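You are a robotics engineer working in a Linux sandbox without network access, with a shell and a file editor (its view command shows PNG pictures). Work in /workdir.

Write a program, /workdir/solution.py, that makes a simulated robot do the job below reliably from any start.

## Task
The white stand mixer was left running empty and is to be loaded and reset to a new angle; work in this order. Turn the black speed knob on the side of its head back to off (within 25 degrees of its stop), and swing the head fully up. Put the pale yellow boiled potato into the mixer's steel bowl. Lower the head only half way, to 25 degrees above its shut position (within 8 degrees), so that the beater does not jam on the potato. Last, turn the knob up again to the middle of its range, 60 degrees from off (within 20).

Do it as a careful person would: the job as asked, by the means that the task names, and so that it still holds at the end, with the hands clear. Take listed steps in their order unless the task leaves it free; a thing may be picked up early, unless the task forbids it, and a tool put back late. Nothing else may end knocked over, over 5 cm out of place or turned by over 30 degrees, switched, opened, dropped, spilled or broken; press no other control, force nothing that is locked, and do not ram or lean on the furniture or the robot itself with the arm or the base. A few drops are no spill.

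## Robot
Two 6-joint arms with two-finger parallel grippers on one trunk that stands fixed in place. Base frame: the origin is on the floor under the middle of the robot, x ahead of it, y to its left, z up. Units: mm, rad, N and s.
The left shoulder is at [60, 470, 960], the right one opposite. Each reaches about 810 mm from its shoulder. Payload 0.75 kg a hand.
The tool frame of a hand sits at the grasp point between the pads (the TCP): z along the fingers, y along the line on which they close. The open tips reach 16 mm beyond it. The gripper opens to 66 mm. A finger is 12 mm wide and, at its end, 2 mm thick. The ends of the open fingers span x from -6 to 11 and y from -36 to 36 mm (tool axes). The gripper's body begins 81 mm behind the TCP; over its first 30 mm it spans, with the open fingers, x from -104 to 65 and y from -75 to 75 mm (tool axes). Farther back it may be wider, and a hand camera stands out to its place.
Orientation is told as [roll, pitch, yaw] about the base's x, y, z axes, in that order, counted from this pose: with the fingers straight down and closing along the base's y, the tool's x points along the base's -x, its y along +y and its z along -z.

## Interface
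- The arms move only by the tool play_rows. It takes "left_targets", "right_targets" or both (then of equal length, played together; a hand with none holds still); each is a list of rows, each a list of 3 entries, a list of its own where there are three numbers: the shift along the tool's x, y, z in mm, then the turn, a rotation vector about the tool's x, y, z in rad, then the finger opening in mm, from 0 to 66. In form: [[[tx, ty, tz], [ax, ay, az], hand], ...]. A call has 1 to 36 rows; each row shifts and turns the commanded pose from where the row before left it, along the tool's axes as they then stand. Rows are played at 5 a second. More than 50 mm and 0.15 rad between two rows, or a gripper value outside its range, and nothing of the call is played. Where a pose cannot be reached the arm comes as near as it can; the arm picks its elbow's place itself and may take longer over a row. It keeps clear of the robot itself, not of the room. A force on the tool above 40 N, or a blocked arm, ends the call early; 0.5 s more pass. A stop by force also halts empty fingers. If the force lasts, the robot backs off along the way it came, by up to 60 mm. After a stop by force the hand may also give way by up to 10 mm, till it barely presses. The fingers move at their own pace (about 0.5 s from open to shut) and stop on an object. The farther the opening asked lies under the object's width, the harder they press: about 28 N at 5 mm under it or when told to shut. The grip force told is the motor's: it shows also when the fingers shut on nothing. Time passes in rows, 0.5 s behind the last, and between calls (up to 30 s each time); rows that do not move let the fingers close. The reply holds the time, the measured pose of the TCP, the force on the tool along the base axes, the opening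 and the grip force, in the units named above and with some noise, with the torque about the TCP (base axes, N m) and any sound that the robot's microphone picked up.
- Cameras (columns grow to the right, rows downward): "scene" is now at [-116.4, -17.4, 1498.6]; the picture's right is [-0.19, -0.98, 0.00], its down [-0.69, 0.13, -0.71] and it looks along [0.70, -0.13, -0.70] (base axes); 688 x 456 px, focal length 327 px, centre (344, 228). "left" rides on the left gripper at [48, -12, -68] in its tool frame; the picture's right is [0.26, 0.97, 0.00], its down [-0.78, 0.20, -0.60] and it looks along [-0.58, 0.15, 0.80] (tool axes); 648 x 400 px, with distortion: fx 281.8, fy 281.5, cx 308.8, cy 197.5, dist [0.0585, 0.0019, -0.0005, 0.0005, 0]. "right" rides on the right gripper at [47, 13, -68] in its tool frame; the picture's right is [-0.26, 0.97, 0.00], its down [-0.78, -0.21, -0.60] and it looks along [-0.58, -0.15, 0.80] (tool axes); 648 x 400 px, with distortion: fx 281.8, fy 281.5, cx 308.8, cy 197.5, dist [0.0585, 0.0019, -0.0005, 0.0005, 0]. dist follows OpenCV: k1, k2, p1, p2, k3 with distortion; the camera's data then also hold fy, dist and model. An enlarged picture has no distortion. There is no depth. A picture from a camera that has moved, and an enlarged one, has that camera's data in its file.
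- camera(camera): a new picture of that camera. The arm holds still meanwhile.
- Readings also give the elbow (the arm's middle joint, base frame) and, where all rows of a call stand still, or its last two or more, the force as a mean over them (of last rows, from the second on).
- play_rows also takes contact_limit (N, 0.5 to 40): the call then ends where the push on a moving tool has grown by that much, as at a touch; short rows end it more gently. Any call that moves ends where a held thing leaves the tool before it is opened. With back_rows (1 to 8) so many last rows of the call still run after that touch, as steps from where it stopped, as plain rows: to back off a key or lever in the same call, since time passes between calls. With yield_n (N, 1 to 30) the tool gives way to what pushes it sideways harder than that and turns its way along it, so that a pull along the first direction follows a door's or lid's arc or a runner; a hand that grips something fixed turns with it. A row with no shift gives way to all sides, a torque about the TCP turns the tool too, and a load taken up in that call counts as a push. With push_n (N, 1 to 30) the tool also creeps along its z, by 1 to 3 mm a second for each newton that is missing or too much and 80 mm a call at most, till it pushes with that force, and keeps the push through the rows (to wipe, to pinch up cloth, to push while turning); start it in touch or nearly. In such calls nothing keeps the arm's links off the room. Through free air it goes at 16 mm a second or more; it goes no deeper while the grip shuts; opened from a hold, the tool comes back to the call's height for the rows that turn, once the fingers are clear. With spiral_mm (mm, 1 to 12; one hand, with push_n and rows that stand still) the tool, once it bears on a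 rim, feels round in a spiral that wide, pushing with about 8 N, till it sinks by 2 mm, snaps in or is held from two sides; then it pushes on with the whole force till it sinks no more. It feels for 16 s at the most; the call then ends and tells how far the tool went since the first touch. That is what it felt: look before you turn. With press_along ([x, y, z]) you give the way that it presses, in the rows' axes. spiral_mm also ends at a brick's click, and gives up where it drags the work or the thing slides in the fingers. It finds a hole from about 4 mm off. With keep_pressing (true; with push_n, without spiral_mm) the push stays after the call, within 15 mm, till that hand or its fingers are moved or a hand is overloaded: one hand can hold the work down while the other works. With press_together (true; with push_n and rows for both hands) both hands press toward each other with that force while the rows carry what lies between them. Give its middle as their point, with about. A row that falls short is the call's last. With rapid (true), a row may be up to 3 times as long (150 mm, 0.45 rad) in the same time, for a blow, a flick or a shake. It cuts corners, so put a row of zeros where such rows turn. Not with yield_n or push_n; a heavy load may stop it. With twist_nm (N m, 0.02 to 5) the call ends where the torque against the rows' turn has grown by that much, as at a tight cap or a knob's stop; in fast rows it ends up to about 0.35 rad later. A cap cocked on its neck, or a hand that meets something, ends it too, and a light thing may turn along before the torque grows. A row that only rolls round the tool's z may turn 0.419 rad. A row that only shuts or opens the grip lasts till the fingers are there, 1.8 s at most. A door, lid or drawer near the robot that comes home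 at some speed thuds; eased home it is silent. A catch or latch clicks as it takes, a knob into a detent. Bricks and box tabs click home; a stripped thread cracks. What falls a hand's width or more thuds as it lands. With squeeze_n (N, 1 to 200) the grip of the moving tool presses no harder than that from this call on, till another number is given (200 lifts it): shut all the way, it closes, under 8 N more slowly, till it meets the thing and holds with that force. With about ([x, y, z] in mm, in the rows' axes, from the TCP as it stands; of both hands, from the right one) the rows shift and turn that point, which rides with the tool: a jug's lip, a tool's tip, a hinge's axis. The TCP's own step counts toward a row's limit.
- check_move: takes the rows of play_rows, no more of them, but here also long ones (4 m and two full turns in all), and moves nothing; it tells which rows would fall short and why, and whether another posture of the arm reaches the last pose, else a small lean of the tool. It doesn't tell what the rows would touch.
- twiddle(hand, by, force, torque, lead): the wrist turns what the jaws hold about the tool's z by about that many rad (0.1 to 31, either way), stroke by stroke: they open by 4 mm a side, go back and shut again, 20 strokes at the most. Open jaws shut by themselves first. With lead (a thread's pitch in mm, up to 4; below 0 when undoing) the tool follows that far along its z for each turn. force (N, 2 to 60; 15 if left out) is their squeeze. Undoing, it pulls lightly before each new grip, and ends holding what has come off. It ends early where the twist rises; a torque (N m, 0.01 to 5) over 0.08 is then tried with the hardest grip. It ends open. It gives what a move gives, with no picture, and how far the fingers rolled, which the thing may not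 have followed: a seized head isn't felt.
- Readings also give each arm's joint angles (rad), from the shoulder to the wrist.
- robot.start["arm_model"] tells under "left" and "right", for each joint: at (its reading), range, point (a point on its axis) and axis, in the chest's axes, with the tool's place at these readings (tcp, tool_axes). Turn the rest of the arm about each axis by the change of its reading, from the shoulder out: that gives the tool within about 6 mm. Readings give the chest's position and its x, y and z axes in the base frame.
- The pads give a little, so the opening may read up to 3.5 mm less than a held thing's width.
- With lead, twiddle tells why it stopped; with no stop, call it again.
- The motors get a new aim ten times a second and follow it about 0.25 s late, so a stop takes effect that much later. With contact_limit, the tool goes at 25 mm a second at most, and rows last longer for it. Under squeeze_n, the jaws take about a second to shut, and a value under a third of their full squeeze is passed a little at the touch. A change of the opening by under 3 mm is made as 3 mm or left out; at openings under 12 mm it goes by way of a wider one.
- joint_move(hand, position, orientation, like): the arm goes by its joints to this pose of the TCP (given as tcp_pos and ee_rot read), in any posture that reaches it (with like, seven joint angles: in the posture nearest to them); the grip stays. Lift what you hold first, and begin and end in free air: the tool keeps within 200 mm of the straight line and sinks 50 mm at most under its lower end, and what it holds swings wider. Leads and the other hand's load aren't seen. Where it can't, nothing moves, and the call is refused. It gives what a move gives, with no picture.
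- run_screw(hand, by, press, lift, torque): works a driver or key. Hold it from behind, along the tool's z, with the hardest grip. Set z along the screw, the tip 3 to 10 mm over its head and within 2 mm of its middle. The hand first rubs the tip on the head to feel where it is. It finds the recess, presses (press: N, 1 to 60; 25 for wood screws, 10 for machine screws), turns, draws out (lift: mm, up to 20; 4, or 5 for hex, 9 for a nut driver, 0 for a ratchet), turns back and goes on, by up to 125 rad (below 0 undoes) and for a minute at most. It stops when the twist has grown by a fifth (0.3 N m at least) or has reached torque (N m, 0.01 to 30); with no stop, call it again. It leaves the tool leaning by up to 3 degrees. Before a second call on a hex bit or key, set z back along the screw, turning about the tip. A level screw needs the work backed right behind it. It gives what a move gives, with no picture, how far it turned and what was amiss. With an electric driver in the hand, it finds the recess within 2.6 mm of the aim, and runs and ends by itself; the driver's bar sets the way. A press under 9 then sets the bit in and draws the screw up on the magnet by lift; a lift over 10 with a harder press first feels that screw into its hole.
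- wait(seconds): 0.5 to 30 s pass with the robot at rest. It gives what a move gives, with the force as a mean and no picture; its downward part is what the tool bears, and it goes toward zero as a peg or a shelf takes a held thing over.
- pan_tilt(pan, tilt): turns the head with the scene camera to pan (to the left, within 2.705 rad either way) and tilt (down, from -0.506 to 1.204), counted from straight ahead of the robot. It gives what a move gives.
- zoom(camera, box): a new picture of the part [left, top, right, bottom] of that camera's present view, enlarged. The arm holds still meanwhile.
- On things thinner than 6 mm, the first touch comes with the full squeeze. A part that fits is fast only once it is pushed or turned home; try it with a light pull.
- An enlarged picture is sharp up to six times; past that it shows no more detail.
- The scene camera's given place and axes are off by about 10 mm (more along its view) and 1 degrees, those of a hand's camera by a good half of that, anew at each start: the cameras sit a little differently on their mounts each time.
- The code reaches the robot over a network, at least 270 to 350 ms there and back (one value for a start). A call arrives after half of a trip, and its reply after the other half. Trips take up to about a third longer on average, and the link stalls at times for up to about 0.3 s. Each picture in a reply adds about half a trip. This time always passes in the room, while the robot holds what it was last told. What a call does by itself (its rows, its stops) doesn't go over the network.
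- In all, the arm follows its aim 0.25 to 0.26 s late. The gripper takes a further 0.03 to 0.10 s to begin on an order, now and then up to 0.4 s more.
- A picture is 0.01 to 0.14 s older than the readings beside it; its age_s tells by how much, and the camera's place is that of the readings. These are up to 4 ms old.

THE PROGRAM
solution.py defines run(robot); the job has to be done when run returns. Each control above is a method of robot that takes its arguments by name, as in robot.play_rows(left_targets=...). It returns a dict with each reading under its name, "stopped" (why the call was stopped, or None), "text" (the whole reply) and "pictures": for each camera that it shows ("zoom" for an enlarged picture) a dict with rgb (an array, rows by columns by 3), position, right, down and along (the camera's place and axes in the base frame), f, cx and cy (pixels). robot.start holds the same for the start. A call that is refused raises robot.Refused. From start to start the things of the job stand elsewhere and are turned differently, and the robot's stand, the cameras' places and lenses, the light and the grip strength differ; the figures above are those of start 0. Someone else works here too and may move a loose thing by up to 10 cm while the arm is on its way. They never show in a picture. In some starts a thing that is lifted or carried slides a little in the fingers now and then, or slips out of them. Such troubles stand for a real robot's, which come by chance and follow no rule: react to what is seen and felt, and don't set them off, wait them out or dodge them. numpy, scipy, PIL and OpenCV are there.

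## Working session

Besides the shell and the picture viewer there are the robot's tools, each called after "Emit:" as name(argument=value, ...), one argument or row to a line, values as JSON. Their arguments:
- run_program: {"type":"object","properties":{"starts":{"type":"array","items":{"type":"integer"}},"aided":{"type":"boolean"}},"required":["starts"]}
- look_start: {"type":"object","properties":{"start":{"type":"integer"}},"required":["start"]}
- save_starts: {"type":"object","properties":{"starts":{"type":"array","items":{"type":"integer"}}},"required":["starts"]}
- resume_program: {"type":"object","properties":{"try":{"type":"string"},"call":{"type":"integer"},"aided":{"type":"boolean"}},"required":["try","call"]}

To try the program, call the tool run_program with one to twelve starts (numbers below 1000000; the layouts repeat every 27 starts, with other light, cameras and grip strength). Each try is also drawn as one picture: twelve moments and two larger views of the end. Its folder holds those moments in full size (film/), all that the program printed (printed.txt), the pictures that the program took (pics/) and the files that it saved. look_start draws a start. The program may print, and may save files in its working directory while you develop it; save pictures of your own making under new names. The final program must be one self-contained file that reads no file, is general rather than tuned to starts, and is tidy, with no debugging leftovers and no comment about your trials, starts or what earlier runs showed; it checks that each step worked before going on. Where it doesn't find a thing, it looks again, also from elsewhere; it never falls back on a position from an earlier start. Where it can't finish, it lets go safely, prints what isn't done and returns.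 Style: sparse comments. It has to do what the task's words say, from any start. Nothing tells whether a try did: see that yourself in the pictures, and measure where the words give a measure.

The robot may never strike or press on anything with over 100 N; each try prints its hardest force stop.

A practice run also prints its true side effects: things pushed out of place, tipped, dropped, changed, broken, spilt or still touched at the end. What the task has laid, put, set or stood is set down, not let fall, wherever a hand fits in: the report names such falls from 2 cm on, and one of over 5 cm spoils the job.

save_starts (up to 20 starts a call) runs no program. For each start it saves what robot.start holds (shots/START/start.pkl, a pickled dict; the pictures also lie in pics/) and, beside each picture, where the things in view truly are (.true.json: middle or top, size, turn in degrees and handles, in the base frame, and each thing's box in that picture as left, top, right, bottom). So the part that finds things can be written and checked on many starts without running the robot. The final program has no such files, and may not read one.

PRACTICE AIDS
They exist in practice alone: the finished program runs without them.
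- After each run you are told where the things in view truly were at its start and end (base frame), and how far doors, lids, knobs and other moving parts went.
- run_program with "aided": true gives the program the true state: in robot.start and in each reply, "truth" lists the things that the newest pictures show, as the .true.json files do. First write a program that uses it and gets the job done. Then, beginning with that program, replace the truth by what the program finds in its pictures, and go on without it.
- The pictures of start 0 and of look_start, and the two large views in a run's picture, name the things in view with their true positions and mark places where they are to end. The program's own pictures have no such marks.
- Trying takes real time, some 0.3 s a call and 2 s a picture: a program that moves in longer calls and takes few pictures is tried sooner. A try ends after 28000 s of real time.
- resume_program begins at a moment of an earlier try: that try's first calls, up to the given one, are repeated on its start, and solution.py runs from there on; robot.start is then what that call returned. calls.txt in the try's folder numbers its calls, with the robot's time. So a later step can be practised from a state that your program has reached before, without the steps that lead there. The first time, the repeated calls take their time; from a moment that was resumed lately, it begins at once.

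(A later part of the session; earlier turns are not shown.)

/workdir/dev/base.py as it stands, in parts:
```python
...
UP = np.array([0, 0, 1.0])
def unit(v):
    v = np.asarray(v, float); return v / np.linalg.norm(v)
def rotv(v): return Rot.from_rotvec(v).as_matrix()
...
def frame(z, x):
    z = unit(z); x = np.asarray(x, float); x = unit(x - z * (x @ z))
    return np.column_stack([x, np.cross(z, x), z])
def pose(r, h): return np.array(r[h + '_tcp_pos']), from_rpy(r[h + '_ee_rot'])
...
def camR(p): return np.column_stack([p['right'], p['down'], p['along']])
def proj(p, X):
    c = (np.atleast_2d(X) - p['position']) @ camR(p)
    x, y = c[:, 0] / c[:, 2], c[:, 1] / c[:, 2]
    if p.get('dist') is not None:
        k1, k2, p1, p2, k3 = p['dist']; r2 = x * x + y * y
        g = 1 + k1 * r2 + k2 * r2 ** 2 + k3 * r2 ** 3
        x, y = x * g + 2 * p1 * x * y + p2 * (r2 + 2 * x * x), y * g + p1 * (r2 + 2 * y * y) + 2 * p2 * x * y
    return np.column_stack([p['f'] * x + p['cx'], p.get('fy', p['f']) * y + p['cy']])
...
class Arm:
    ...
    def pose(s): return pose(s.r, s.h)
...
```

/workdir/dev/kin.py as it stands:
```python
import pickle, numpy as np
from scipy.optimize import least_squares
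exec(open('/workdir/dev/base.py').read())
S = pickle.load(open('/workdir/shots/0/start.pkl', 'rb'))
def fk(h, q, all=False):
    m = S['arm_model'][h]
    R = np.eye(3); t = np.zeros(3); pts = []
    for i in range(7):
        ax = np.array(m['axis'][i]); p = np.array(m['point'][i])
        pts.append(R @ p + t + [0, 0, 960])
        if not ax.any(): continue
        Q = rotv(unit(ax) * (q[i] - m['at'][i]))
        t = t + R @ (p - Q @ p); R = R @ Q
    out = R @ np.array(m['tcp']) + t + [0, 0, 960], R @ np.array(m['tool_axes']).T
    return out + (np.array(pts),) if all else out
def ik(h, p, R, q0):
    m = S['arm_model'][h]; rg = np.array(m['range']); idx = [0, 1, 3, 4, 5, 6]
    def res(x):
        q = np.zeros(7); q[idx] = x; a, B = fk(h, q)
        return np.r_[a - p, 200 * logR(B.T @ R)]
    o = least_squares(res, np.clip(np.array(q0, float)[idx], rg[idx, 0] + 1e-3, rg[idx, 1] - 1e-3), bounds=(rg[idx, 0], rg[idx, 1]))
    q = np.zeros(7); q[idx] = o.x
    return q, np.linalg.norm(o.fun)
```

View /workdir/tmp/a.png

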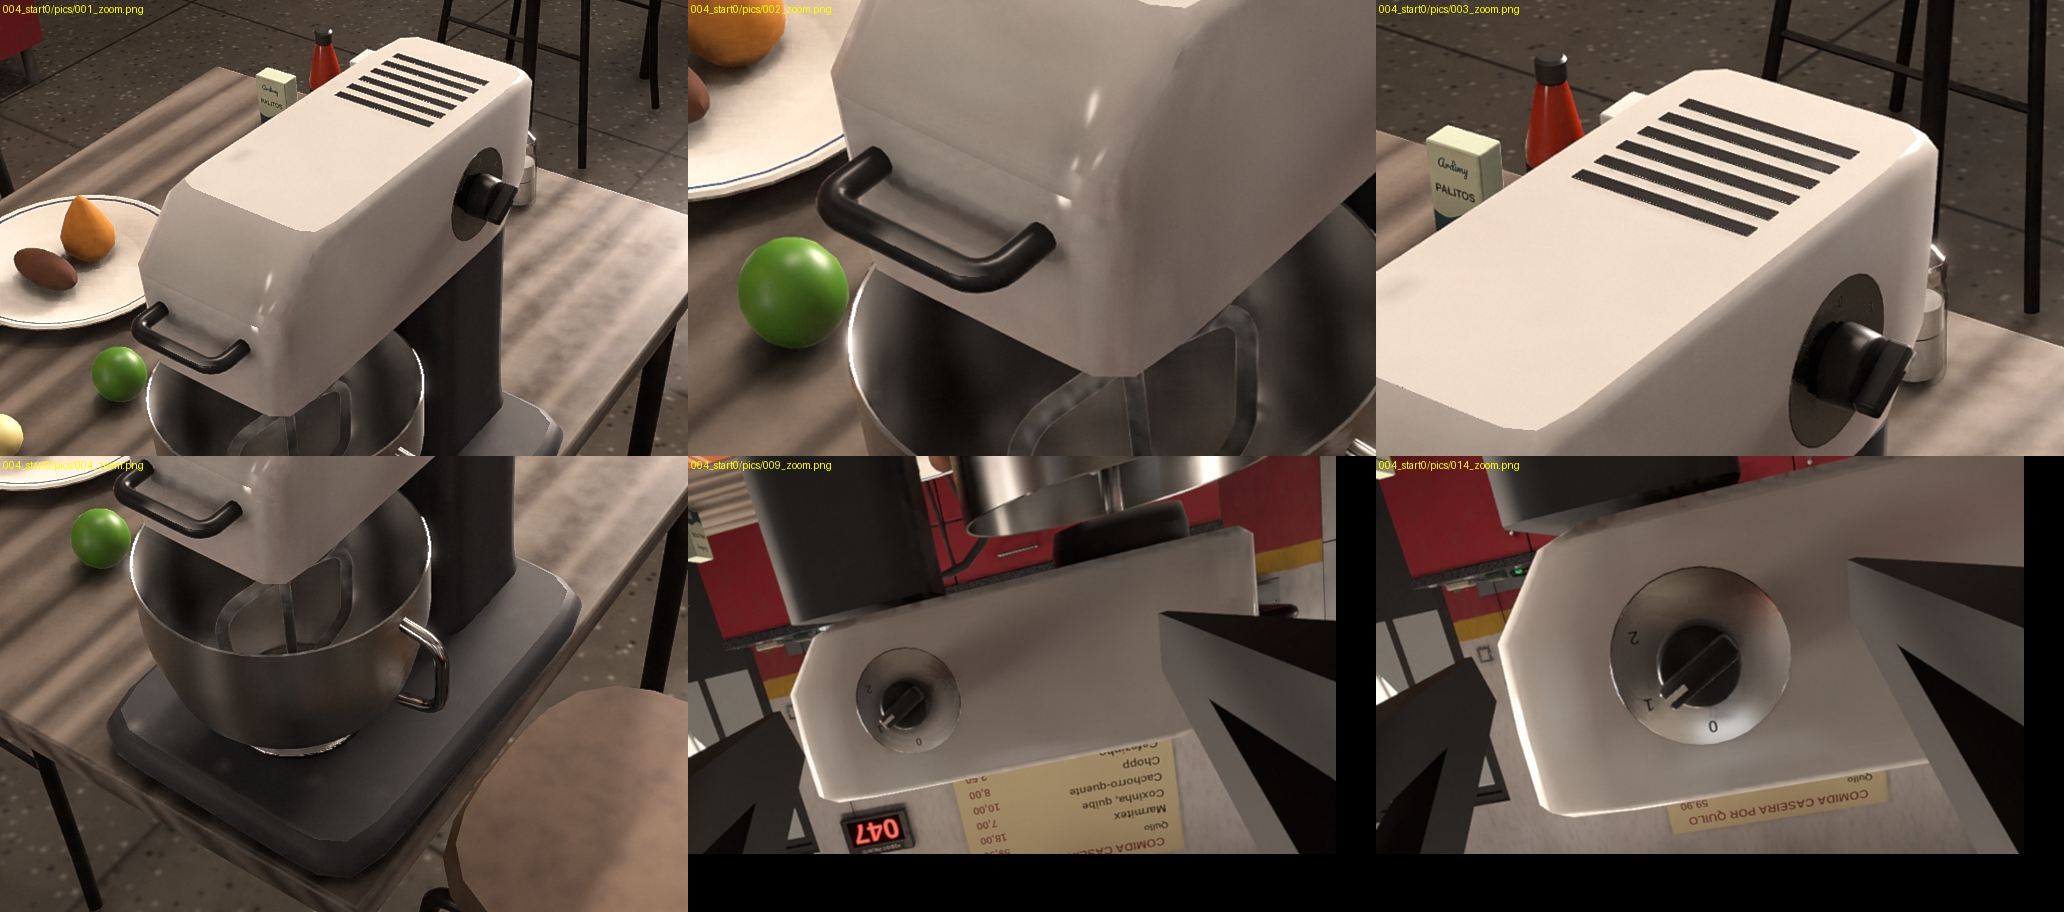

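View /workdir/tmp/b.png

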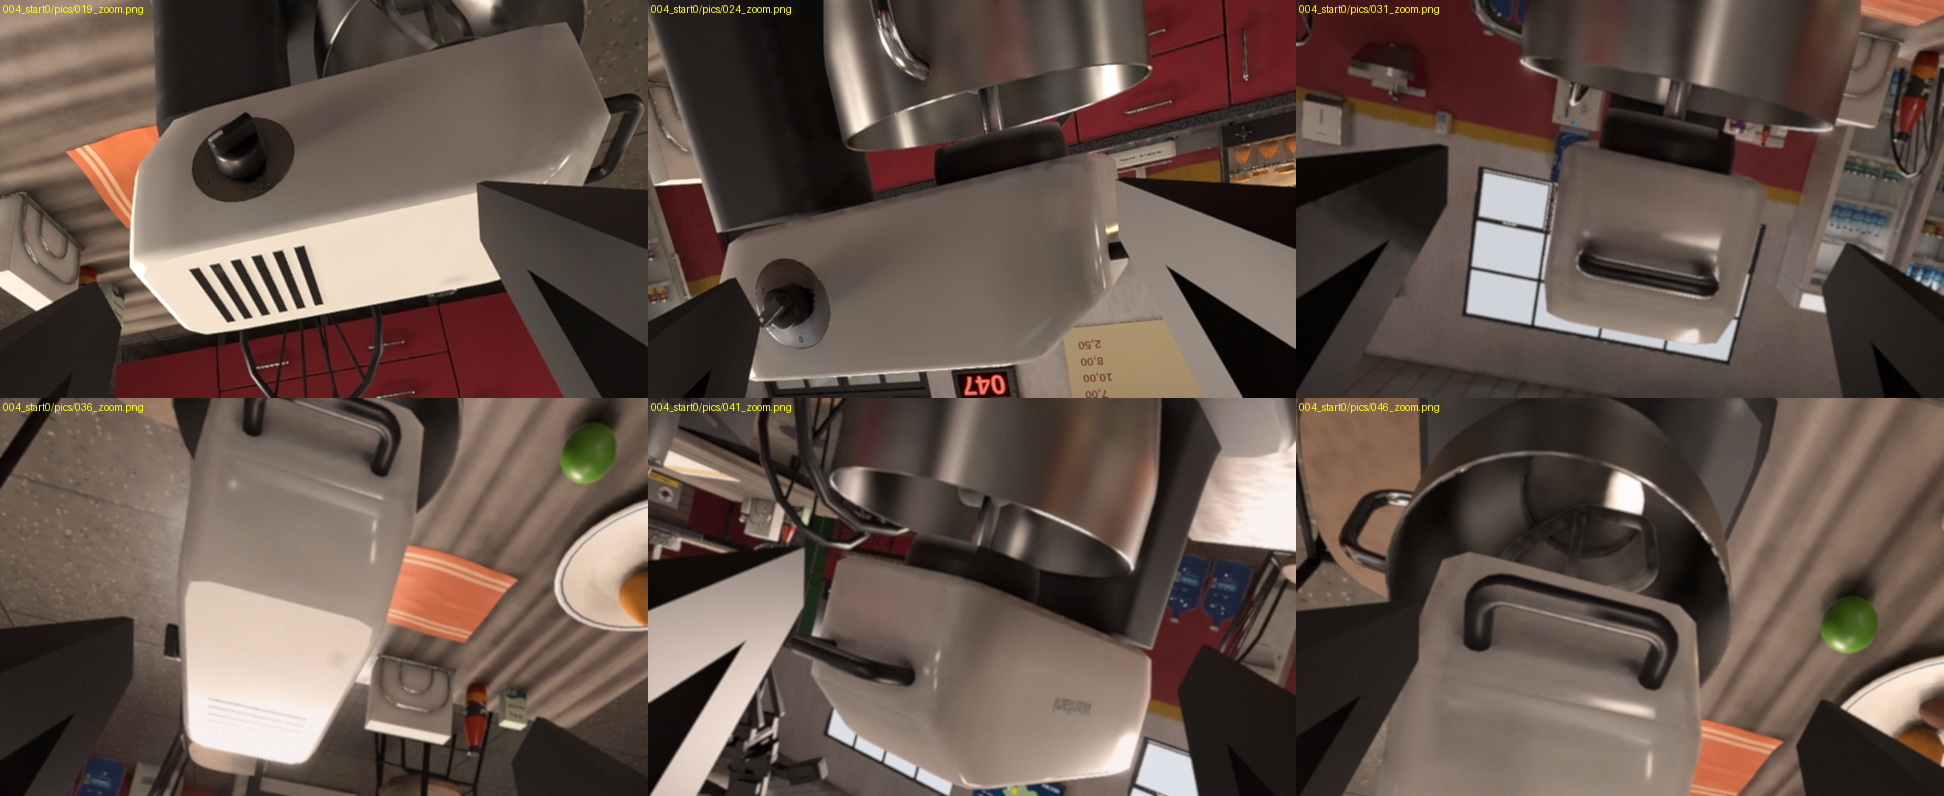

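```bash
cd /workdir; cat > dev/ba0.py <<'EOF'
exec(open('/workdir/dev/kin.py').read())
log=[p for p in pickle.load(open('/workdir/runs/004_start0/log.pkl','rb'))]
Z=[p for p in log if p.get('dist') is None]
print(len(Z),[round(p['f']) for p in Z])
a=unit([1,1,0]);f=np.array([-a[1],a[0],0]);piv=np.array([661,-180,992.])
RM=np.column_stack([f,-a,UP])
# mixer frame: x forward, y knob side
P0=dict(vf=70,vb=0,vw=38,zt=110,dy=61,hx=275,hw=38,bf=275,bw=60,c=12,z0=0,tf=235,tw=55,tc=12,zm=68,tb=-25,bb=-25,rb=-35,zr=45)
def pts(P):
    g=type('o',(),P)
    return dict(vfl=(g.vf,-g.vw,g.zt),vfr=(g.vf,g.vw,g.zt),vbl=(g.vb,-g.vw,g.zt),vbr=(g.vb,g.vw,g.zt),dial=(50,g.dy,56),
      hl=(g.hx,-g.hw,56),hr=(g.hx,g.hw,56),hm=(302,0,56),bfr1=(g.bf,g.bw-g.c,g.z0),bfr2=(g.bf-g.c,g.bw,g.z0),bfl1=(g.bf,-g.bw+g.c,g.z0),bfl2=(g.bf-g.c,-g.bw,g.z0),
      tfr1=(g.tf,g.tw-g.tc,g.zt),tfr2=(g.tf-g.tc,g.tw,g.zt),tfl1=(g.tf,-g.tw+g.tc,g.zt),tfl2=(g.tf-g.tc,-g.tw,g.zt),
      tbl1=(g.tb,-g.tw+g.tc,g.zt),tbl2=(g.tb+g.tc,-g.tw,g.zt),tbr1=(g.tb,g.tw-g.tc,g.zt),tbr2=(g.tb+g.tc,g.tw,g.zt),
      bbr2=(g.bb+g.c,g.bw,g.z0),bbl2=(g.bb+g.c,-g.bw,g.z0),rbr1=(g.rb,g.bw-g.c,g.zr),ml2=(g.bf-g.c,-g.bw,g.zm))
obs={0:dict(vfl=(335,97),vfr=(430,127),vbl=(397,52),vbr=(489,82),dial=(477,194),hl=(162,307),hr=(243,346),hm=(167,349),bfr1=(272,414),bfr2=(291,416),tfr1=(315,232),tfr2=(333,222),tfl1=(189,191),tfl2=(185,181),tbl1=(416,37),tbl2=(396,39),ml2=(139,264)),
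 4:dict(dial=(221,244),bfr2=(548,70),tbr2=(148,346),tbr1=(131,341),rbr1=(103,238),bbr2=(143,164)),
 5:dict(dial=(325,199),tbr2=(193,360),tbr1=(166,351),rbr1=(124,192),bbr2=(194,77)),
 6:dict(dial=(243,159),vbr=(190,269),vbl=(228,322),vfr=(303,246),vfl=(323,304),bfr2=(547,21),bfr1=(570,25),tbl2=(206,333),tbl1=(187,325),bbr2=(178,113)),
 7:dict(dial=(144,303),bfr2=(448,153),bfr1=(465,156),bbr2=(96,235),tbr2=(108,380),tfr2=(381,359)),
 8:dict(hr=(290,262),hl=(413,287),hm=(351,274),bfr1=(280,146),bfl1=(456,181),tfr1=(272,319),tfl1=(408,343)),
 9:dict(hr=(253,30),hl=(381,71),tfr1=(208,184),tfr2=(187,197),tfl1=(358,214),tfl2=(372,231),tbr1=(197,342),tbl1=(295,366),vfr=(209,300),vfl=(306,320)),
 10:dict(hl=(260,279),bfr1=(190,158),bfl1=(316,178),bfl2=(338,183),bbl2=(503,259),tfl2=(334,388),tbl2=(470,373)),
 11:dict(hr=(181,246),hl=(356,285),hm=(280,195),bfr1=(175,154),bfl1=(381,206),bfr2=(146,167),bfl2=(399,223))}
keys=list(P0); V=list(obs)
def cam(p,x):
    q=dict(p); Rc=RM.T@camR(p); q['position']=RM.T@(p['position']-piv)+x[:3]
    Rc=rotv(x[3:])@Rc; q['right'],q['down'],q['along']=Rc.T; return q
def res(x):
    P=dict(zip(keys,x)); X=pts(P); out=[]
    for i,v in enumerate(V):
        d=x[len(keys)+6*i:][:6]; q=cam(Z[v],d)
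        for n,uv in obs[v].items(): out+=list(proj(q,np.array(X[n],float))[0]-uv)
        out+=list(d[:3]/15)+list(d[3:]/0.05)
    return np.r_[out,(x[:len(keys)]-[P0[k] for k in keys])/30]
o=least_squares(res,np.r_[[P0[k] for k in keys],np.zeros(6*len(V))],loss='soft_l1',f_scale=2)
P=dict(zip(keys,np.round(o.x,1))); print({k:float(v) for k,v in P.items()}); X=pts(P)
out={}
for i,v in enumerate(V):
    d=o.x[len(keys)+6*i:][:6]; q=cam(Z[v],d); out[v]=q
    print(v,d[:3],np.degrees(d[3:]),{n:np.round(proj(q,np.array(X[n],float))[0]-uv).astype(int).tolist() for n,uv in obs[v].items()})
for v in (1,2,3): out[v]=cam(Z[v],o.x[len(keys):][:6])
pickle.dump(out,open('/workdir/tmp/cams0.pkl','wb'))
EOF
python3 dev/ba0.py
```

```text
12 [1147, 2294, 2130, 1243, 544, 540, 546, 545, 541, 548, 541, 546]
{'vf': 76.4, 'vb': 2.3, 'vw': 39.7, 'zt': 111.3, 'dy': 63.4, 'hx': 271.5, 'hw': 33.7, 'bf': 269.5, 'bw': 56.6, 'c': 9.0, 'z0': 0.6, 'tf': 218.8, 'tw': 55.7, 'tc': 11.3, 'zm': 73.5, 'tb': -30.3, 'bb': 2.4, 'rb': -28.3, 'zr': 37.3}
0 [ -8.344  -7.529 -11.846] [-0.42  -0.826  0.238] {'vfl': [0, -1], 'vfr': [0, 0], 'vbl': [-1, 3], 'vbr': [0, 1], 'dial': [2, -1], 'hl': [-1, 0], 'hr': [0, -1], 'hm': [0, 3], 'bfr1': [0, 5], 'bfr2': [1, 0], 'tfr1': [-12, -1], 'tfr2': [-3, 6], 'tfl1': [2, -4], 'tfl2': [5, -7], 'tbl1': [0, 0], 'tbl2': [-1, 0], 'ml2': [2, 0]}
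4 [-27.594  -4.9    12.603] [2.47  3.08  3.949] {'dial': [1, -1], 'bfr2': [0, 0], 'tbr2': [-3, -2], 'tbr1': [3, 1], 'rbr1': [0, 0], 'bbr2': [-2, 3]}
5 [-35.263   5.493   2.867] [1.403 2.969 9.561] {'dial': [0, 1], 'tbr2': [-2, -3], 'tbr1': [3, 2], 'rbr1': [0, 0], 'bbr2': [0, -1]}
6 [-17.78    2.859 -18.285] [-1.513 -0.179  2.535] {'dial': [0, 0], 'vbr': [0, 1], 'vbl': [-2, -2], 'vfr': [0, -1], 'vfl': [-3, -4], 'bfr2': [11, -3], 'bfr1': [-2, 2], 'tbl2': [0, 0], 'tbl1': [1, 6], 'bbr2': [3, 2]}
7 [-19.157  -6.731   7.081] [0.692 1.742 3.72 ] {'dial': [7, 1], 'bfr2': [-2, 2], 'bfr1': [1, -5], 'bbr2': [0, -1], 'tbr2': [-2, -1], 'tfr2': [0, 1]}
8 [-20.653  -9.463   6.232] [-3.251 -2.592 -5.626] {'hr': [1, -6], 'hl': [-1, -9], 'hm': [-1, 5], 'bfr1': [0, 1], 'bfl1': [3, -1], 'tfr1': [1, 1], 'tfl1': [-3, 0]}
9 [-11.046   4.142  -4.385] [-3.092 -2.183  2.61 ] {'hr': [-1, 2], 'hl': [-3, -1], 'tfr1': [0, -3], 'tfr2': [0, -8], 'tfl1': [3, 5], 'tfl2': [2, 3], 'tbr1': [3, 6], 'tbl1': [-5, -1], 'vfr': [-1, -1], 'vfl': [0, -1]}
10 [-18.223  16.405  -5.52 ] [-1.899 -3.192  0.587] {'hl': [1, -1], 'bfr1': [1, -8], 'bfl1': [-3, 0], 'bfl2': [0, 3], 'bbl2': [-5, -1], 'tfl2': [1, 0], 'tbl2': [2, 1]}
11 [-11.756  -9.434 -10.208] [-1.845 -2.431 -0.054] {'hr': [-4, -1], 'hl': [-1, -3], 'hm': [2, 3], 'bfr1': [-3, 0], 'bfl1': [4, -1], 'bfr2': [4, 0], 'bfl2': [-1, 1]}
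```

```bash
cd /workdir; cat > dev/edge.py <<'EOF'
from scipy.spatial import ConvexHull
from scipy.ndimage import map_coordinates
def slab(x0, x1, w, c, z):
    return [(x, s * y, z) for s in (1, -1) for x, y in ((x0, w - c), (x0 + c, w), (x1 - c, w), (x1, w - c))]
def ring(c, n, r, k=24):
    F = frame(n, [0.31, 0.23, 0.92] if abs(unit(n)[2]) < 0.8 else [1, 0, 0]); t = np.arange(k) * 2 * np.pi / k
    return np.asarray(c, float) + r * (np.outer(np.cos(t), F[:, 0]) + np.outer(np.sin(t), F[:, 1]))
def shapes(P, knob=np.radians(60)):
    g = type('o', (), P)
    S = []
    S.append(('head', 1, np.array(slab(g.bb, g.bf, g.bw, g.c, g.z0) + slab(g.rb, g.mf, g.mw, g.c, g.zr) + slab(g.rb2, g.mf2, g.mw2, g.c, g.zm) + slab(g.tb, g.tf, g.tw, g.tc, g.zt))))
    way = [(g.hx, g.hw)] + [(g.hf - g.hc + g.hc * np.sin(t), g.hw - g.hc + g.hc * np.cos(t)) for t in np.linspace(0, np.pi / 2, 4)]
    way = np.array([(x, y, g.hz) for x, y in way] + [(x, -y, g.hz) for x, y in way[::-1]])
    for a, b in zip(way, way[1:]):
        S.append(('handle', -1, np.vstack([ring(a, b - a, g.hr, 16), ring(b, b - a, g.hr, 16)])))
    S.append(('knob', -1, np.vstack([ring((50, g.dy, 56), (0, 1, 0), g.kr), ring((50, g.ky, 56), (0, 1, 0), g.kr2)])))
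    K = rotv([0, -knob, 0])
    S.append(('knob', -1, np.array([K @ (x, y, z) + (50, 0, 56) for x in (-g.fw, g.fw) for y in (g.ky, g.fy) for z in (-g.fl0, g.fl1)])))
    S.append(('dial', 0, np.vstack([ring((50, g.dy - 0.5, 56), (0, 1, 0), g.dr, 48), ring((50, g.dy, 56), (0, 1, 0), g.dr, 48)])))
    for i in range(6):
        x = g.v0 + i * g.vp
        S.append(('vent%d' % i, -1, np.array([(x + d, y, z) for d in (-g.vd, g.vd) for y in (-g.vw, g.vw) for z in (g.zt + 0.1, g.zt + 0.4)])))
    S.append(('rim', 0, np.vstack([ring((g.bx, 0, g.bz), UP, g.br, 64), ring((g.bx, 0, g.bz - 1), UP, g.br, 64)])))
    return S
def hit(eq, A, D, tmax):
    num = -(A @ eq[:, :3].T + eq[:, 3]); den = D @ eq[:, :3].T
    t = num / np.where(np.abs(den) < 1e-9, 1e-9, den)
    return np.maximum(np.where(den < 0, t, -1e9).max(1), 0) < np.minimum(np.where(den >= 0, t, 1e9).min(1), tmax)
def outline(S, eye, step=4.0):
    H = [ConvexHull(v).equations for _, _, v in S]
    out = []
    for k, (name, tone, v) in enumerate(S):
        c = (v - eye) @ frame(v.mean(0) - eye, [0.31, 0.23, 0.92])
        idx = cv2.convexHull((1000 * c[:, :2] / c[:, 2:]).astype(np.float32), returnPoints=False).ravel()
        i, j = idx, np.roll(idx, -1)
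        ln = np.linalg.norm(v[j] - v[i], axis=1); cum = np.r_[0, np.cumsum(ln)]
        s = np.arange(step / 2, cum[-1], step); e = np.searchsorted(cum, s, 'right') - 1; u = (s - cum[e]) / ln[e]
        X = v[i[e]] + u[:, None] * (v[j[e]] - v[i[e]]); T = (v[j[e]] - v[i[e]]) / ln[e][:, None]
        D = eye - X; N = np.cross(T, D); N /= np.linalg.norm(N, axis=1)[:, None]
        N *= np.sign(((X - v.mean(0)) * N).sum(1))[:, None]
        ok = np.abs((T * D).sum(1)) < 0.95 * np.linalg.norm(D, axis=1)
        A = X + 0.3 * N + 0.002 * D
        for m, (other, _, _) in enumerate(S):
            if m != k and other != 'rim':
                ok &= ~hit(H[m], A, D, 1)
                if other == name: ok &= ~hit(H[m], A, -D, 1)
        out += [(k, a, b, w, tone, *x, *t, *n) for a, b, w, x, t, n in zip(i[e][ok], j[e][ok], u[ok], X[ok], T[ok], N[ok])]
    return np.array(out)
def normals(p, E):
    X, T, N = E[:, 5:8], E[:, 8:11], E[:, 11:14]
    u = proj(p, X); t = proj(p, X + 0.1 * T) - u; n = np.column_stack([t[:, 1], -t[:, 0]]); n /= np.linalg.norm(n, axis=1)[:, None]
    return u, n * np.sign(((proj(p, X + 0.1 * N) - u) * n).sum(1))[:, None]
def seek(img, u, n, tone, L):
    s = np.arange(-L - 1, L + 1.1, 0.5); t = np.column_stack([-n[:, 1], n[:, 0]])
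    V = 0
    for o in (-1.5, 0, 1.5):
        q = u[:, None] + s[None, :, None] * n[:, None] + o * t[:, None]
        V = V + map_coordinates(img, [q[..., 1], q[..., 0]], order=1, mode='nearest') / 3
    G = V[:, :-2] - V[:, 2:]
    G = np.where(tone[:, None] == 0, np.abs(G), G * tone[:, None]); s = s[1:-1]
    k = (G * np.exp(-0.5 * (s / L) ** 2))[:, 1:-1].argmax(1) + 1; r = np.arange(len(u))
    a, b, c = G[r, k - 1], G[r, k], G[r, k + 1]
    d = s[k] + 0.5 * np.clip(0.5 * (a - c) / np.minimum(a - 2 * b + c, -1e-6), -1, 1)
    h, w = img.shape
    return d, b * ((u > 3) & (u < [w - 4, h - 4])).all(1)
def gray(p): return cv2.GaussianBlur(np.sqrt(p['rgb'].astype(np.float32).mean(2) / 255), (0, 0), 0.8)
def draw(p, E, sc=1):
    im = cv2.resize(np.ascontiguousarray(p['rgb']), None, fx=sc, fy=sc, interpolation=cv2.INTER_CUBIC)
    for u, v in proj(p, E[:, 5:8]):
        if abs(u) < 3000 and abs(v) < 3000: cv2.circle(im, (int(round((u + .5) * sc - .5)), int(round((v + .5) * sc - .5))), 1, (0, 255, 0), -1)
    return im
def tile(ims, cols, name):
    h = max(i.shape[0] for i in ims); w = max(i.shape[1] for i in ims)
    M = np.zeros((h * -(-len(ims) // cols), w * cols, 3), np.uint8)
    for k, i in enumerate(ims): M[k // cols * h:][:i.shape[0], k % cols * w:][:, :i.shape[1]] = i
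    cv2.imwrite(name, M[..., ::-1])
EOF
cat > dev/ba1.py <<'EOF'
exec(open('/workdir/dev/kin.py').read()); exec(open('/workdir/dev/edge.py').read())
C=pickle.load(open('/workdir/tmp/cams0.pkl','rb'))
P0=dict(bb=0,bf=270,bw=58,c=10,z0=0,rb=-30,mf=270,mw=59,zr=38,rb2=-30,mf2=270,mw2=59,zm=72,tb=-30,tf=220,tw=56,tc=11,zt=111,
 hx=270,hw=34,hf=302,hc=12,hz=56,hr=6,dy=61,kr=17,kr2=16,ky=80,fw=5,fy=92,fl0=17,fl1=20,dr=34,v0=5,vp=13.5,vd=3,vw=39,bx=206,bz=-41,br=100)
free=[k for k in P0 if k not in ('hf','hz')]
V=sorted(C); x=np.r_[[P0[k] for k in free],np.zeros(6*len(V))]
def cam(p,x):
    q=dict(p); q['position']=p['position']+x[:3]; q['right'],q['down'],q['along']=(rotv(x[3:])@camR(p)).T; return q
def PP(x): return {**P0,**dict(zip(free,x))}
G={v:gray(C[v]) for v in V}; nf=len(free)
def pts(S,E):
    off=np.r_[0,np.cumsum([len(s[2]) for s in S])]; A=np.vstack([s[2] for s in S]); k=off[E[:,0].astype(int)]
    return A[k+E[:,1].astype(int)]*(1-E[:,3:4])+A[k+E[:,2].astype(int)]*E[:,3:4]
x0=x.copy()
for L in (14,14,10,10,7,7,5,5,4,3,3):
    Sh=shapes(PP(x)); obs=[]
    for i,v in enumerate(V):
        q=cam(C[v],x[nf+6*i:][:6]); E=outline(Sh,q['position'],3); u,n=normals(q,E)
        d,b=seek(G[v],u,n,E[:,4],L*(2 if q['f']>2000 else 1))
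        isv=np.array([Sh[int(k)][0].startswith('vent') for k in E[:,0]])
        ok=(b>0.012)&~(isv&(np.abs(d)>q['f']/np.linalg.norm(q['position'])*2.5)); obs.append((E[ok],(u+d[:,None]*n)[ok],n[ok],np.minimum(b[ok]/0.04,1)))
    def res(x):
        Sh=shapes(PP(x)); out=[]
        for i,v in enumerate(V):
            d=x[nf+6*i:][:6]; E,u,n,w=obs[i]
            out+=[w*((proj(cam(C[v],d),pts(Sh,E))-u)*n).sum(1),d[:3]/20,d[3:]/0.05]
        return np.concatenate(out+[(x-x0)[:nf]/10])
    for it in range(4):
        r=res(x); J=np.column_stack([(res(x+1e-4*e)-r)/1e-4 for e in np.eye(len(x))]) if it==0 else J
        w=1/(1+(r/(L/4))**2); x=x-np.linalg.solve(J.T@(w[:,None]*J),J.T@(w*r))
    print(L,np.median(np.abs(res(x))))
print({k:round(float(v),1) for k,v in PP(x).items()})
Sh=shapes(PP(x)); ims=[]; out={}
for i,v in enumerate(V):
    q=cam(C[v],x[nf+6*i:][:6]); out[v]=q; ims.append(draw(q,outline(Sh,q['position'],3)))
pickle.dump((PP(x),out),open('/workdir/tmp/ba1.pkl','wb'))
tile(ims,3,'/workdir/tmp/a.png')
EOF
time python3 dev/ba1.py
```

```text
14 0.6806604542444347
14 0.6225484575518896
10 0.5495715750072527
10 0.5446773840667691
7 0.4768382327688551
7 0.46893066599155553
5 0.4053797065040973
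5 0.39719645235339307
4 0.3627860582518878
3 0.33860679802076316
3 0.33644970153122344
{'bb': 2.8, 'bf': 270.3, 'bw': 57.6, 'c': 4.5, 'z0': -2.0, 'rb': -28.0, 'mf': 271.1, 'mw': 59.1, 'zr': 35.9, 'rb2': -31.3, 'mf2': 269.2, 'mw2': 59.7, 'zm': 85.0, 'tb': -29.0, 'tf': 246.2, 'tw': 56.7, 'tc': 6.8, 'zt': 116.4, 'hx': 274.7, 'hw': 34.1, 'hf': 302.0, 'hc': 10.2, 'hz': 56.0, 'hr': 5.0, 'dy': 62.4, 'kr': 15.4, 'kr2': 14.3, 'ky': 75.7, 'fw': 3.7, 'fy': 88.0, 'fl0': 14.3, 'fl1': 13.9, 'dr': 34.2, 'v0': 6.2, 'vp': 14.1, 'vd': 3.4, 'vw': 39.9, 'bx': 205.3, 'bz': -39.9, 'br': 98.6}
real	0m7.306s
user	0m8.531s
sys	0m0.142s
```

View /workdir/tmp/a.png

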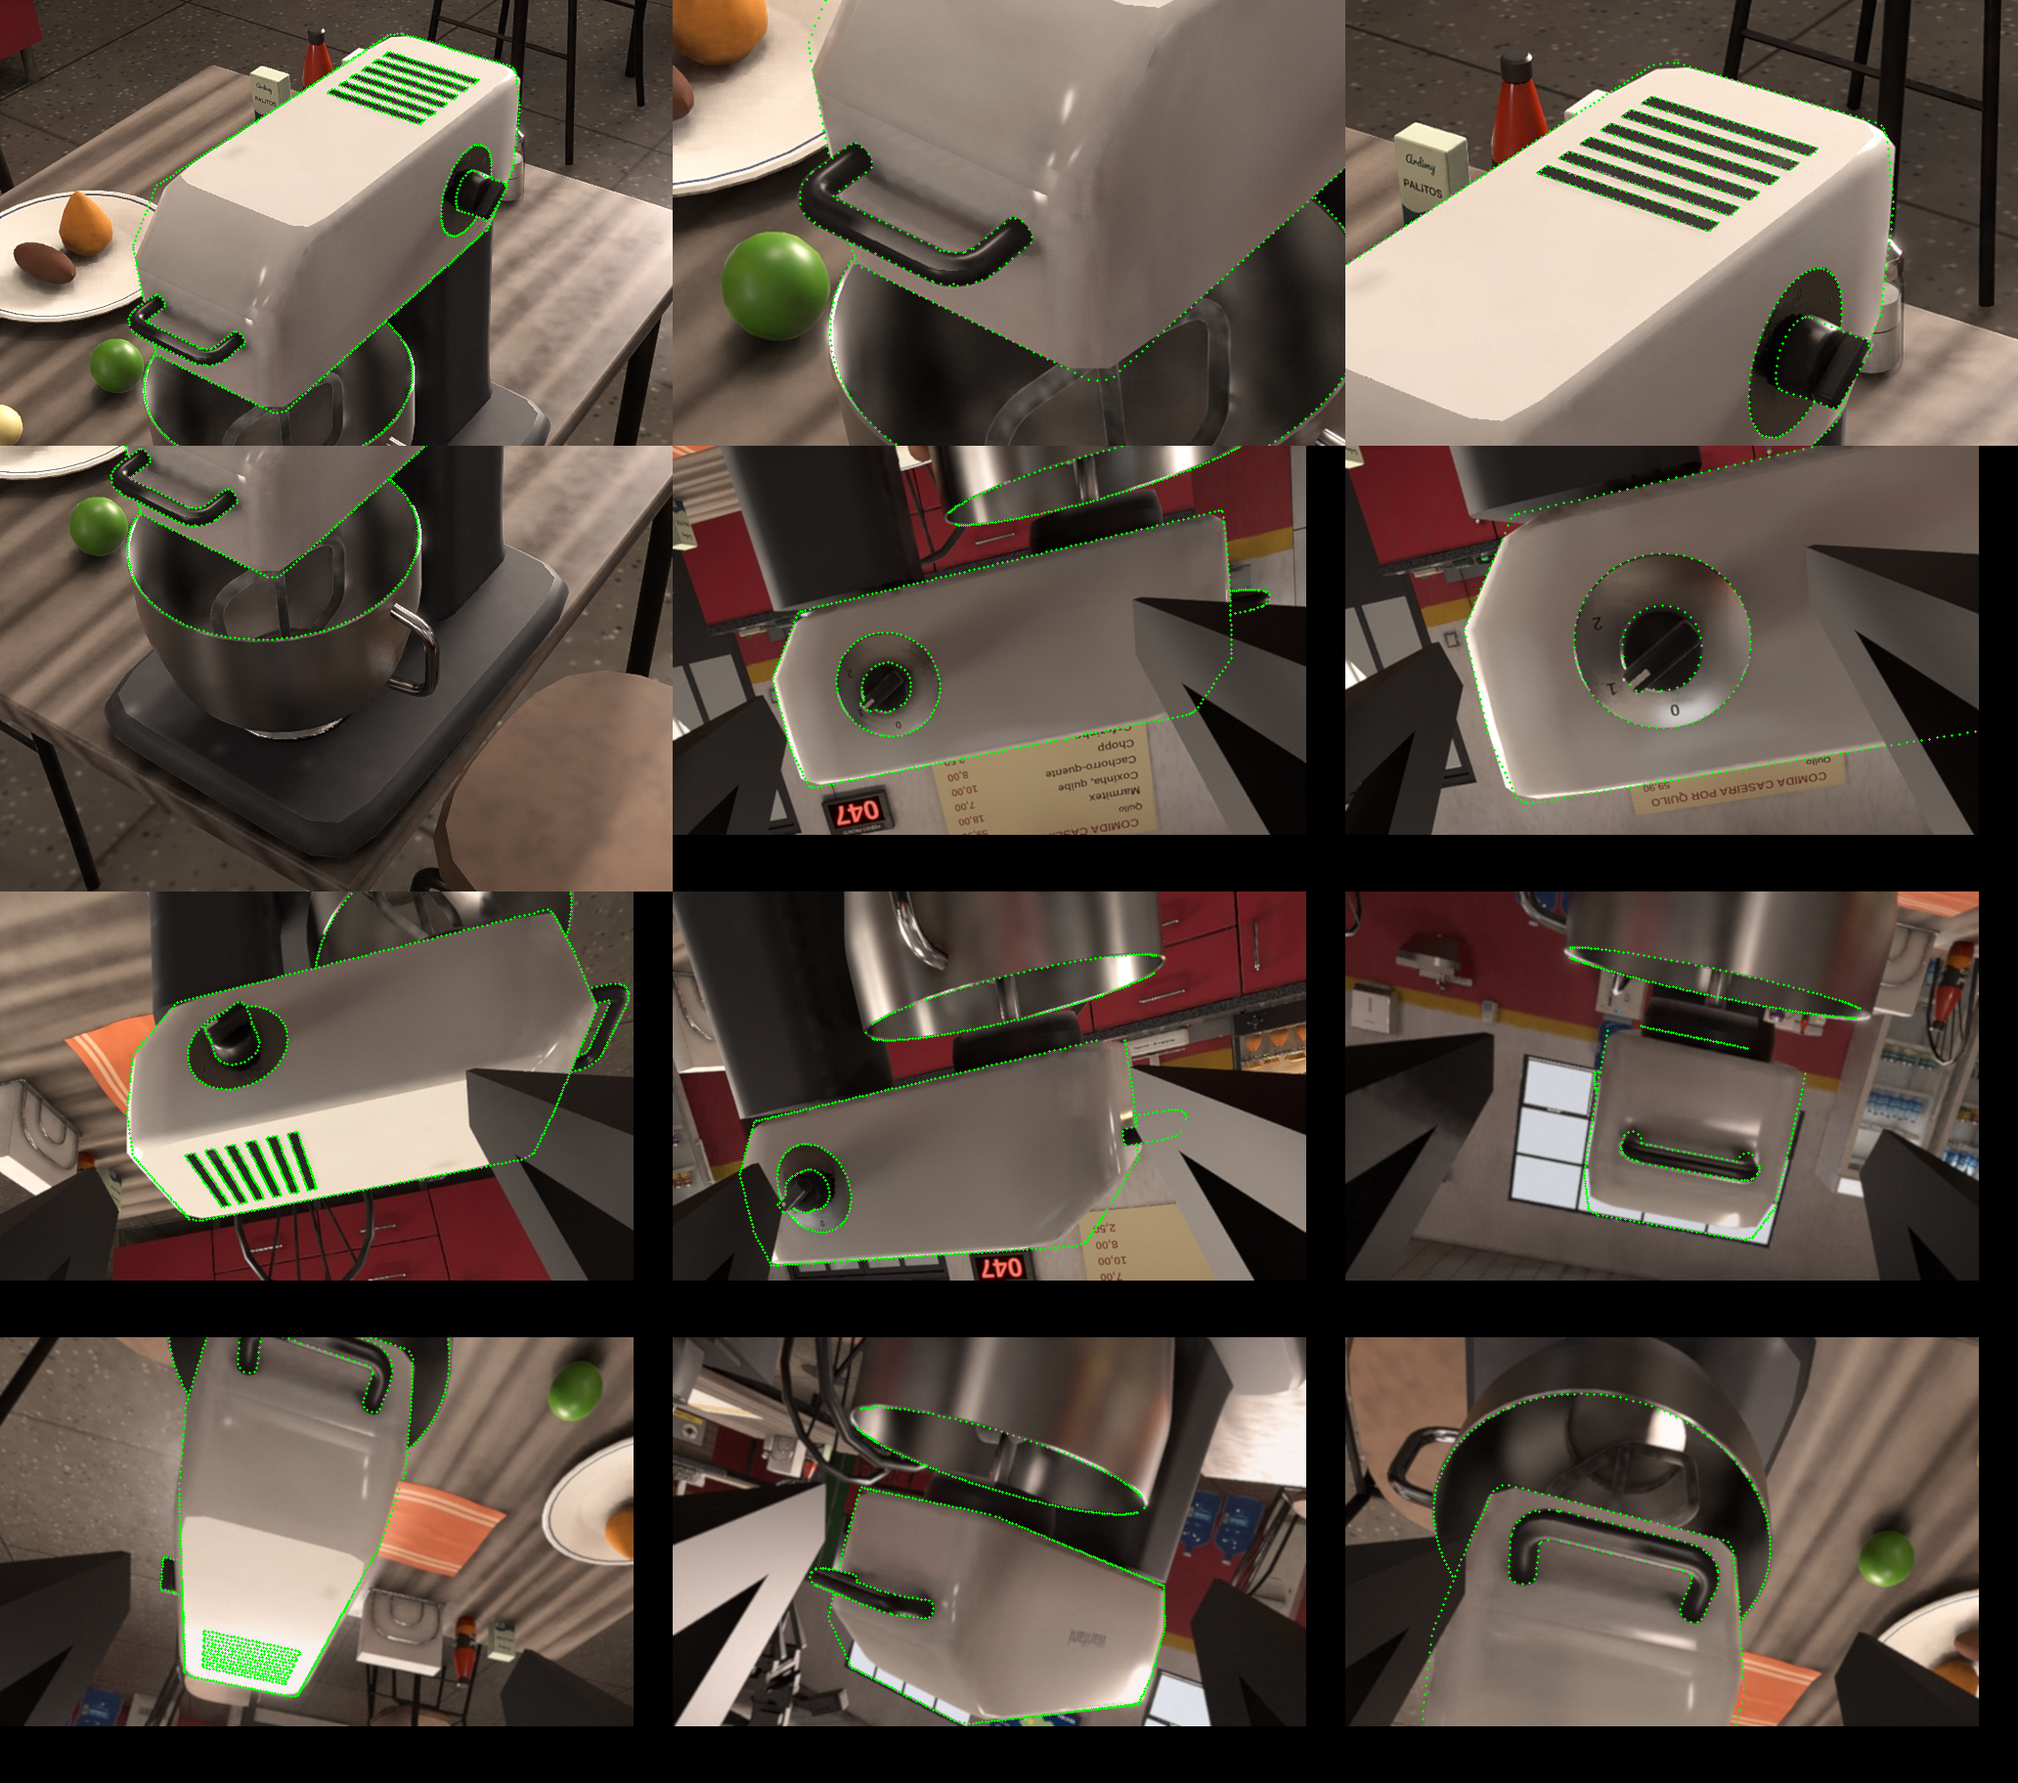

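```bash
cd /workdir; sed -i "s/S.append(('head', 1,/S.append(('head', 0,/" dev/edge.py
python3 - <<'EOF'
s=open('/workdir/dev/ba1.py').read()
s=s.replace("C=pickle.load(open('/workdir/tmp/cams0.pkl','rb'))","PA,C=pickle.load(open('/workdir/tmp/ba1.pkl','rb'))")
s=s.replace("free=[k","P0={**PA,**dict(bb=-2,bf=270,bw=60,c=12,z0=0,rb=-32,mf=270,mw=61,zr=36,rb2=-32,mf2=270,mw2=61,zm=72,tb=-28,tf=226,tw=56,tc=12,zt=116,hr=5.8,br=99.5)}\nfree=[k")
s=s.replace("(14,14,10,10,7,7,5,5,4,3,3)","(6,6,5,5,5,4,4,4,3,3,3,2,2)").replace("open('/workdir/tmp/ba1.pkl','wb')","open('/workdir/tmp/ba2.pkl','wb')")
s=s.replace("tile(ims,3,","tile([ims[i] for i in (0,1,2,5,6,7,8,10,11)],3,")
open('/workdir/dev/ba2.py','w').write(s)
EOF
python3 dev/ba2.py
```

```text
6 0.4376454324690055
6 0.4500452823532215
5 0.424057562117768
5 0.4229014393195505
5 0.42071043622255977
4 0.38537219840893566
4 0.3784915459583369
4 0.37416189120383336
3 0.3447527326893319
3 0.33731196796091384
3 0.3286289596601706
2 0.30984163012253435
2 0.31066337657916493
{'bb': 2.2, 'bf': 270.3, 'bw': 57.6, 'c': 5.9, 'z0': -2.1, 'rb': -28.8, 'mf': 271.9, 'mw': 59.1, 'zr': 35.6, 'rb2': -32.7, 'mf2': 271.6, 'mw2': 58.7, 'zm': 81.4, 'tb': -28.7, 'tf': 224.4, 'tw': 56.6, 'tc': 8.7, 'zt': 116.5, 'hx': 274.9, 'hw': 34.0, 'hf': 302.0, 'hc': 10.2, 'hz': 56.0, 'hr': 5.1, 'dy': 62.3, 'kr': 15.5, 'kr2': 14.4, 'ky': 75.4, 'fw': 3.7, 'fy': 87.9, 'fl0': 14.4, 'fl1': 13.9, 'dr': 34.3, 'v0': 6.3, 'vp': 14.1, 'vd': 3.4, 'vw': 39.9, 'bx': 205.4, 'bz': -40.0, 'br': 98.5}
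```

View /workdir/tmp/a.png

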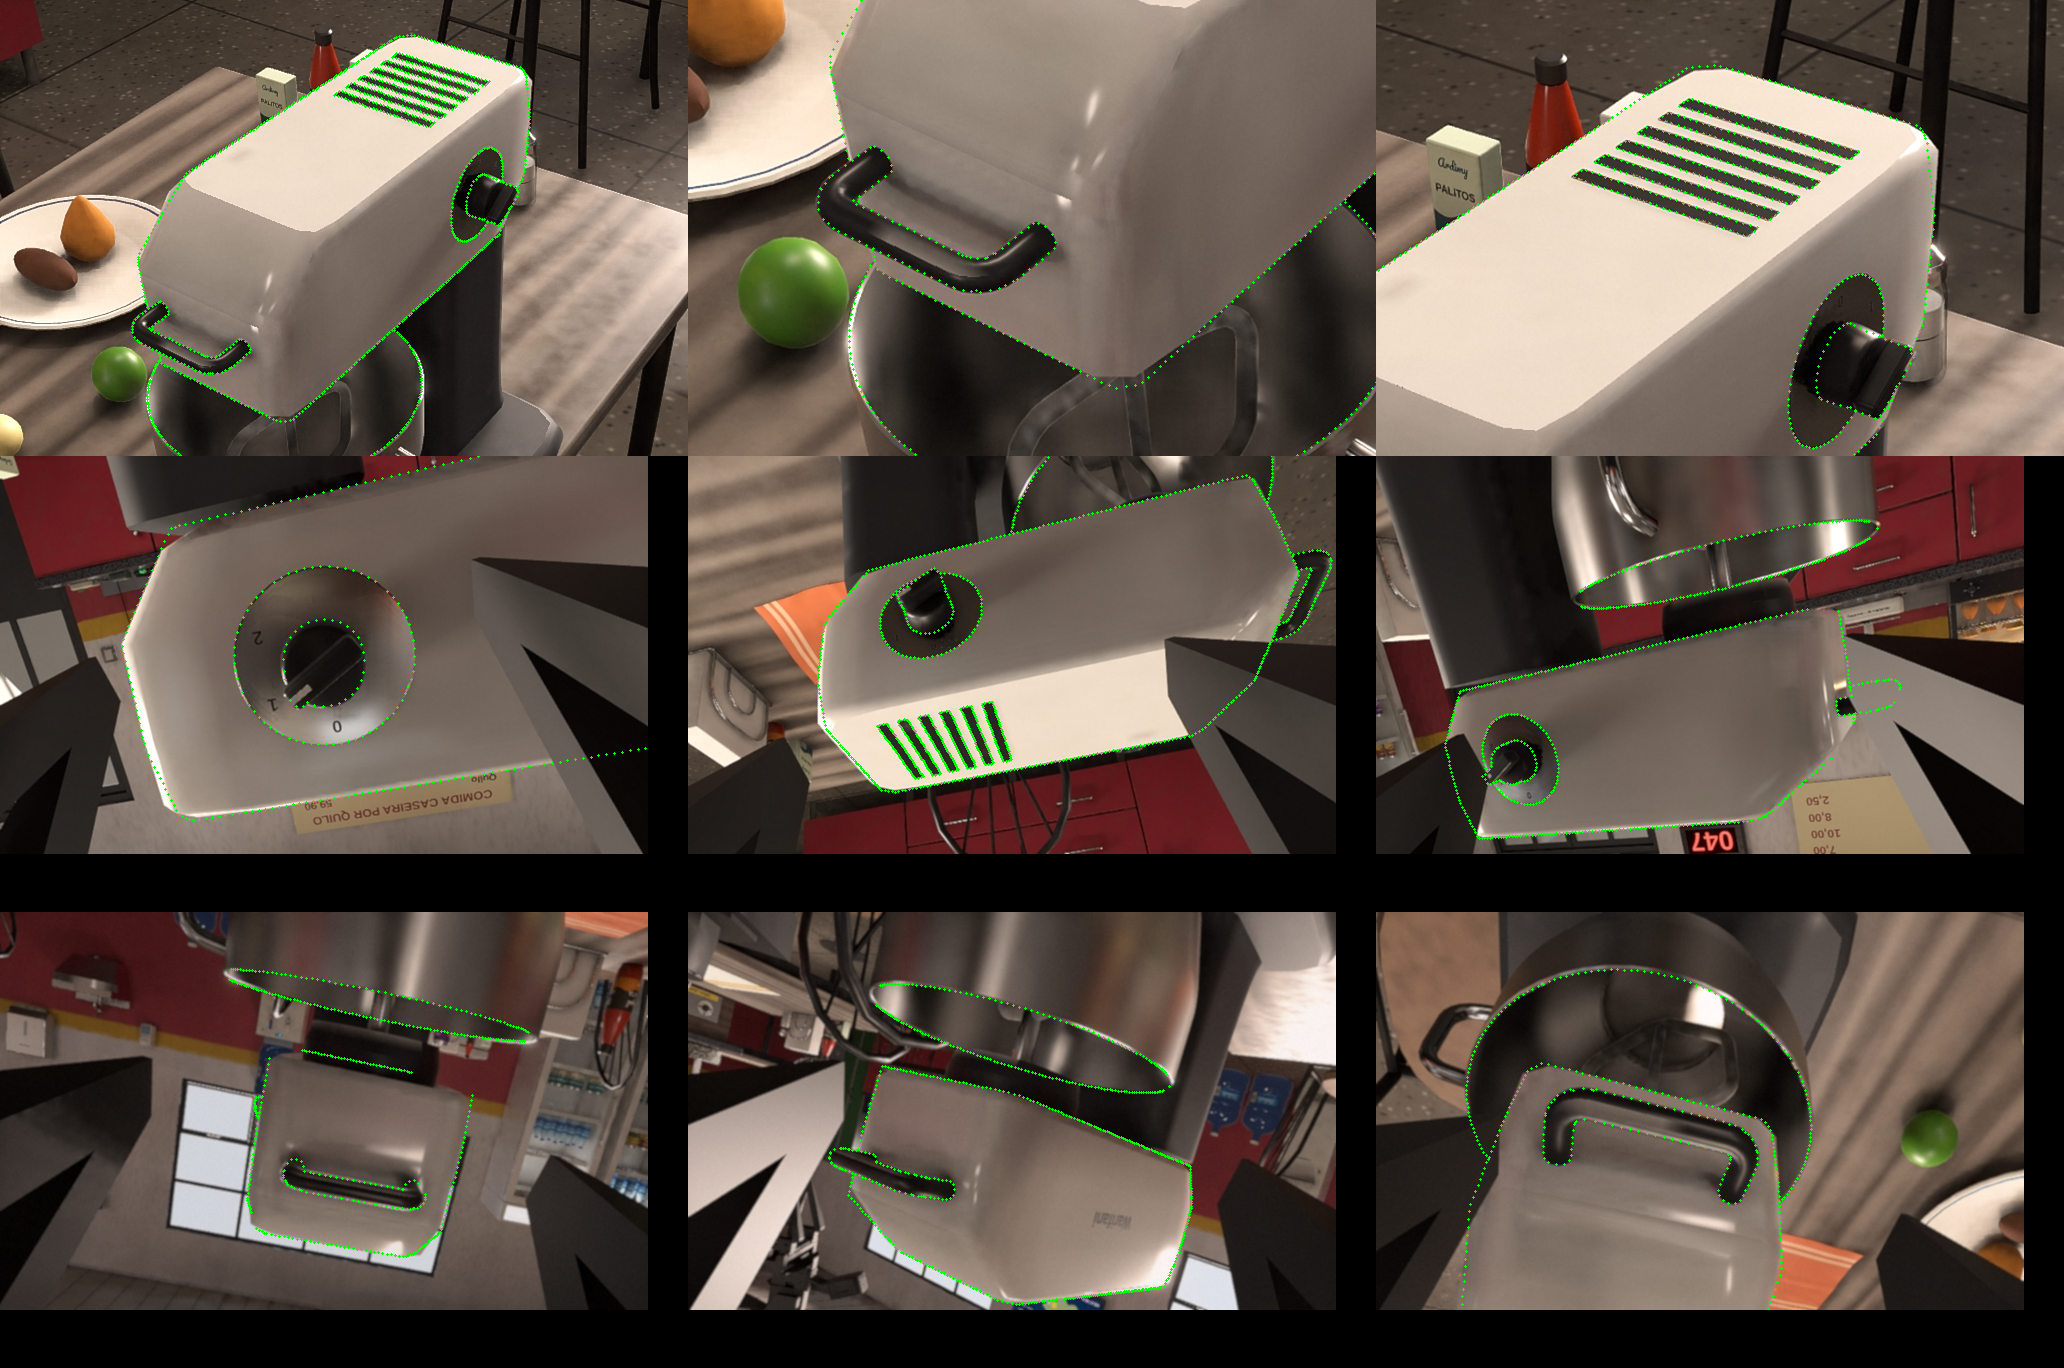

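```bash
cd /workdir; python3 - <<'EOF'
exec(open('/workdir/dev/kin.py').read()); exec(open('/workdir/dev/edge.py').read())
ims=[]
for s in (1,2,3,5,7,8):
  for h in ('left','right'):
    d=pickle.load(open(f'/workdir/shots/{s}/start.pkl','rb')); p=d['pictures'][h]; P,R=pose(d,h)
    im=(255*(p['rgb']/255.)**0.6).astype(np.uint8).copy()
    for x in (-6,6):
        for y in (-33,33):
            u=proj(p,P+R@[x,y,16])[0]; cv2.circle(im,(int(u[0]),int(u[1])),2,(0,255,0),-1)
    ims.append(cv2.resize(im,None,fx=.75,fy=.75))
tile(ims,4,'tmp/a.png')
EOF
```

```text
(no output)
```

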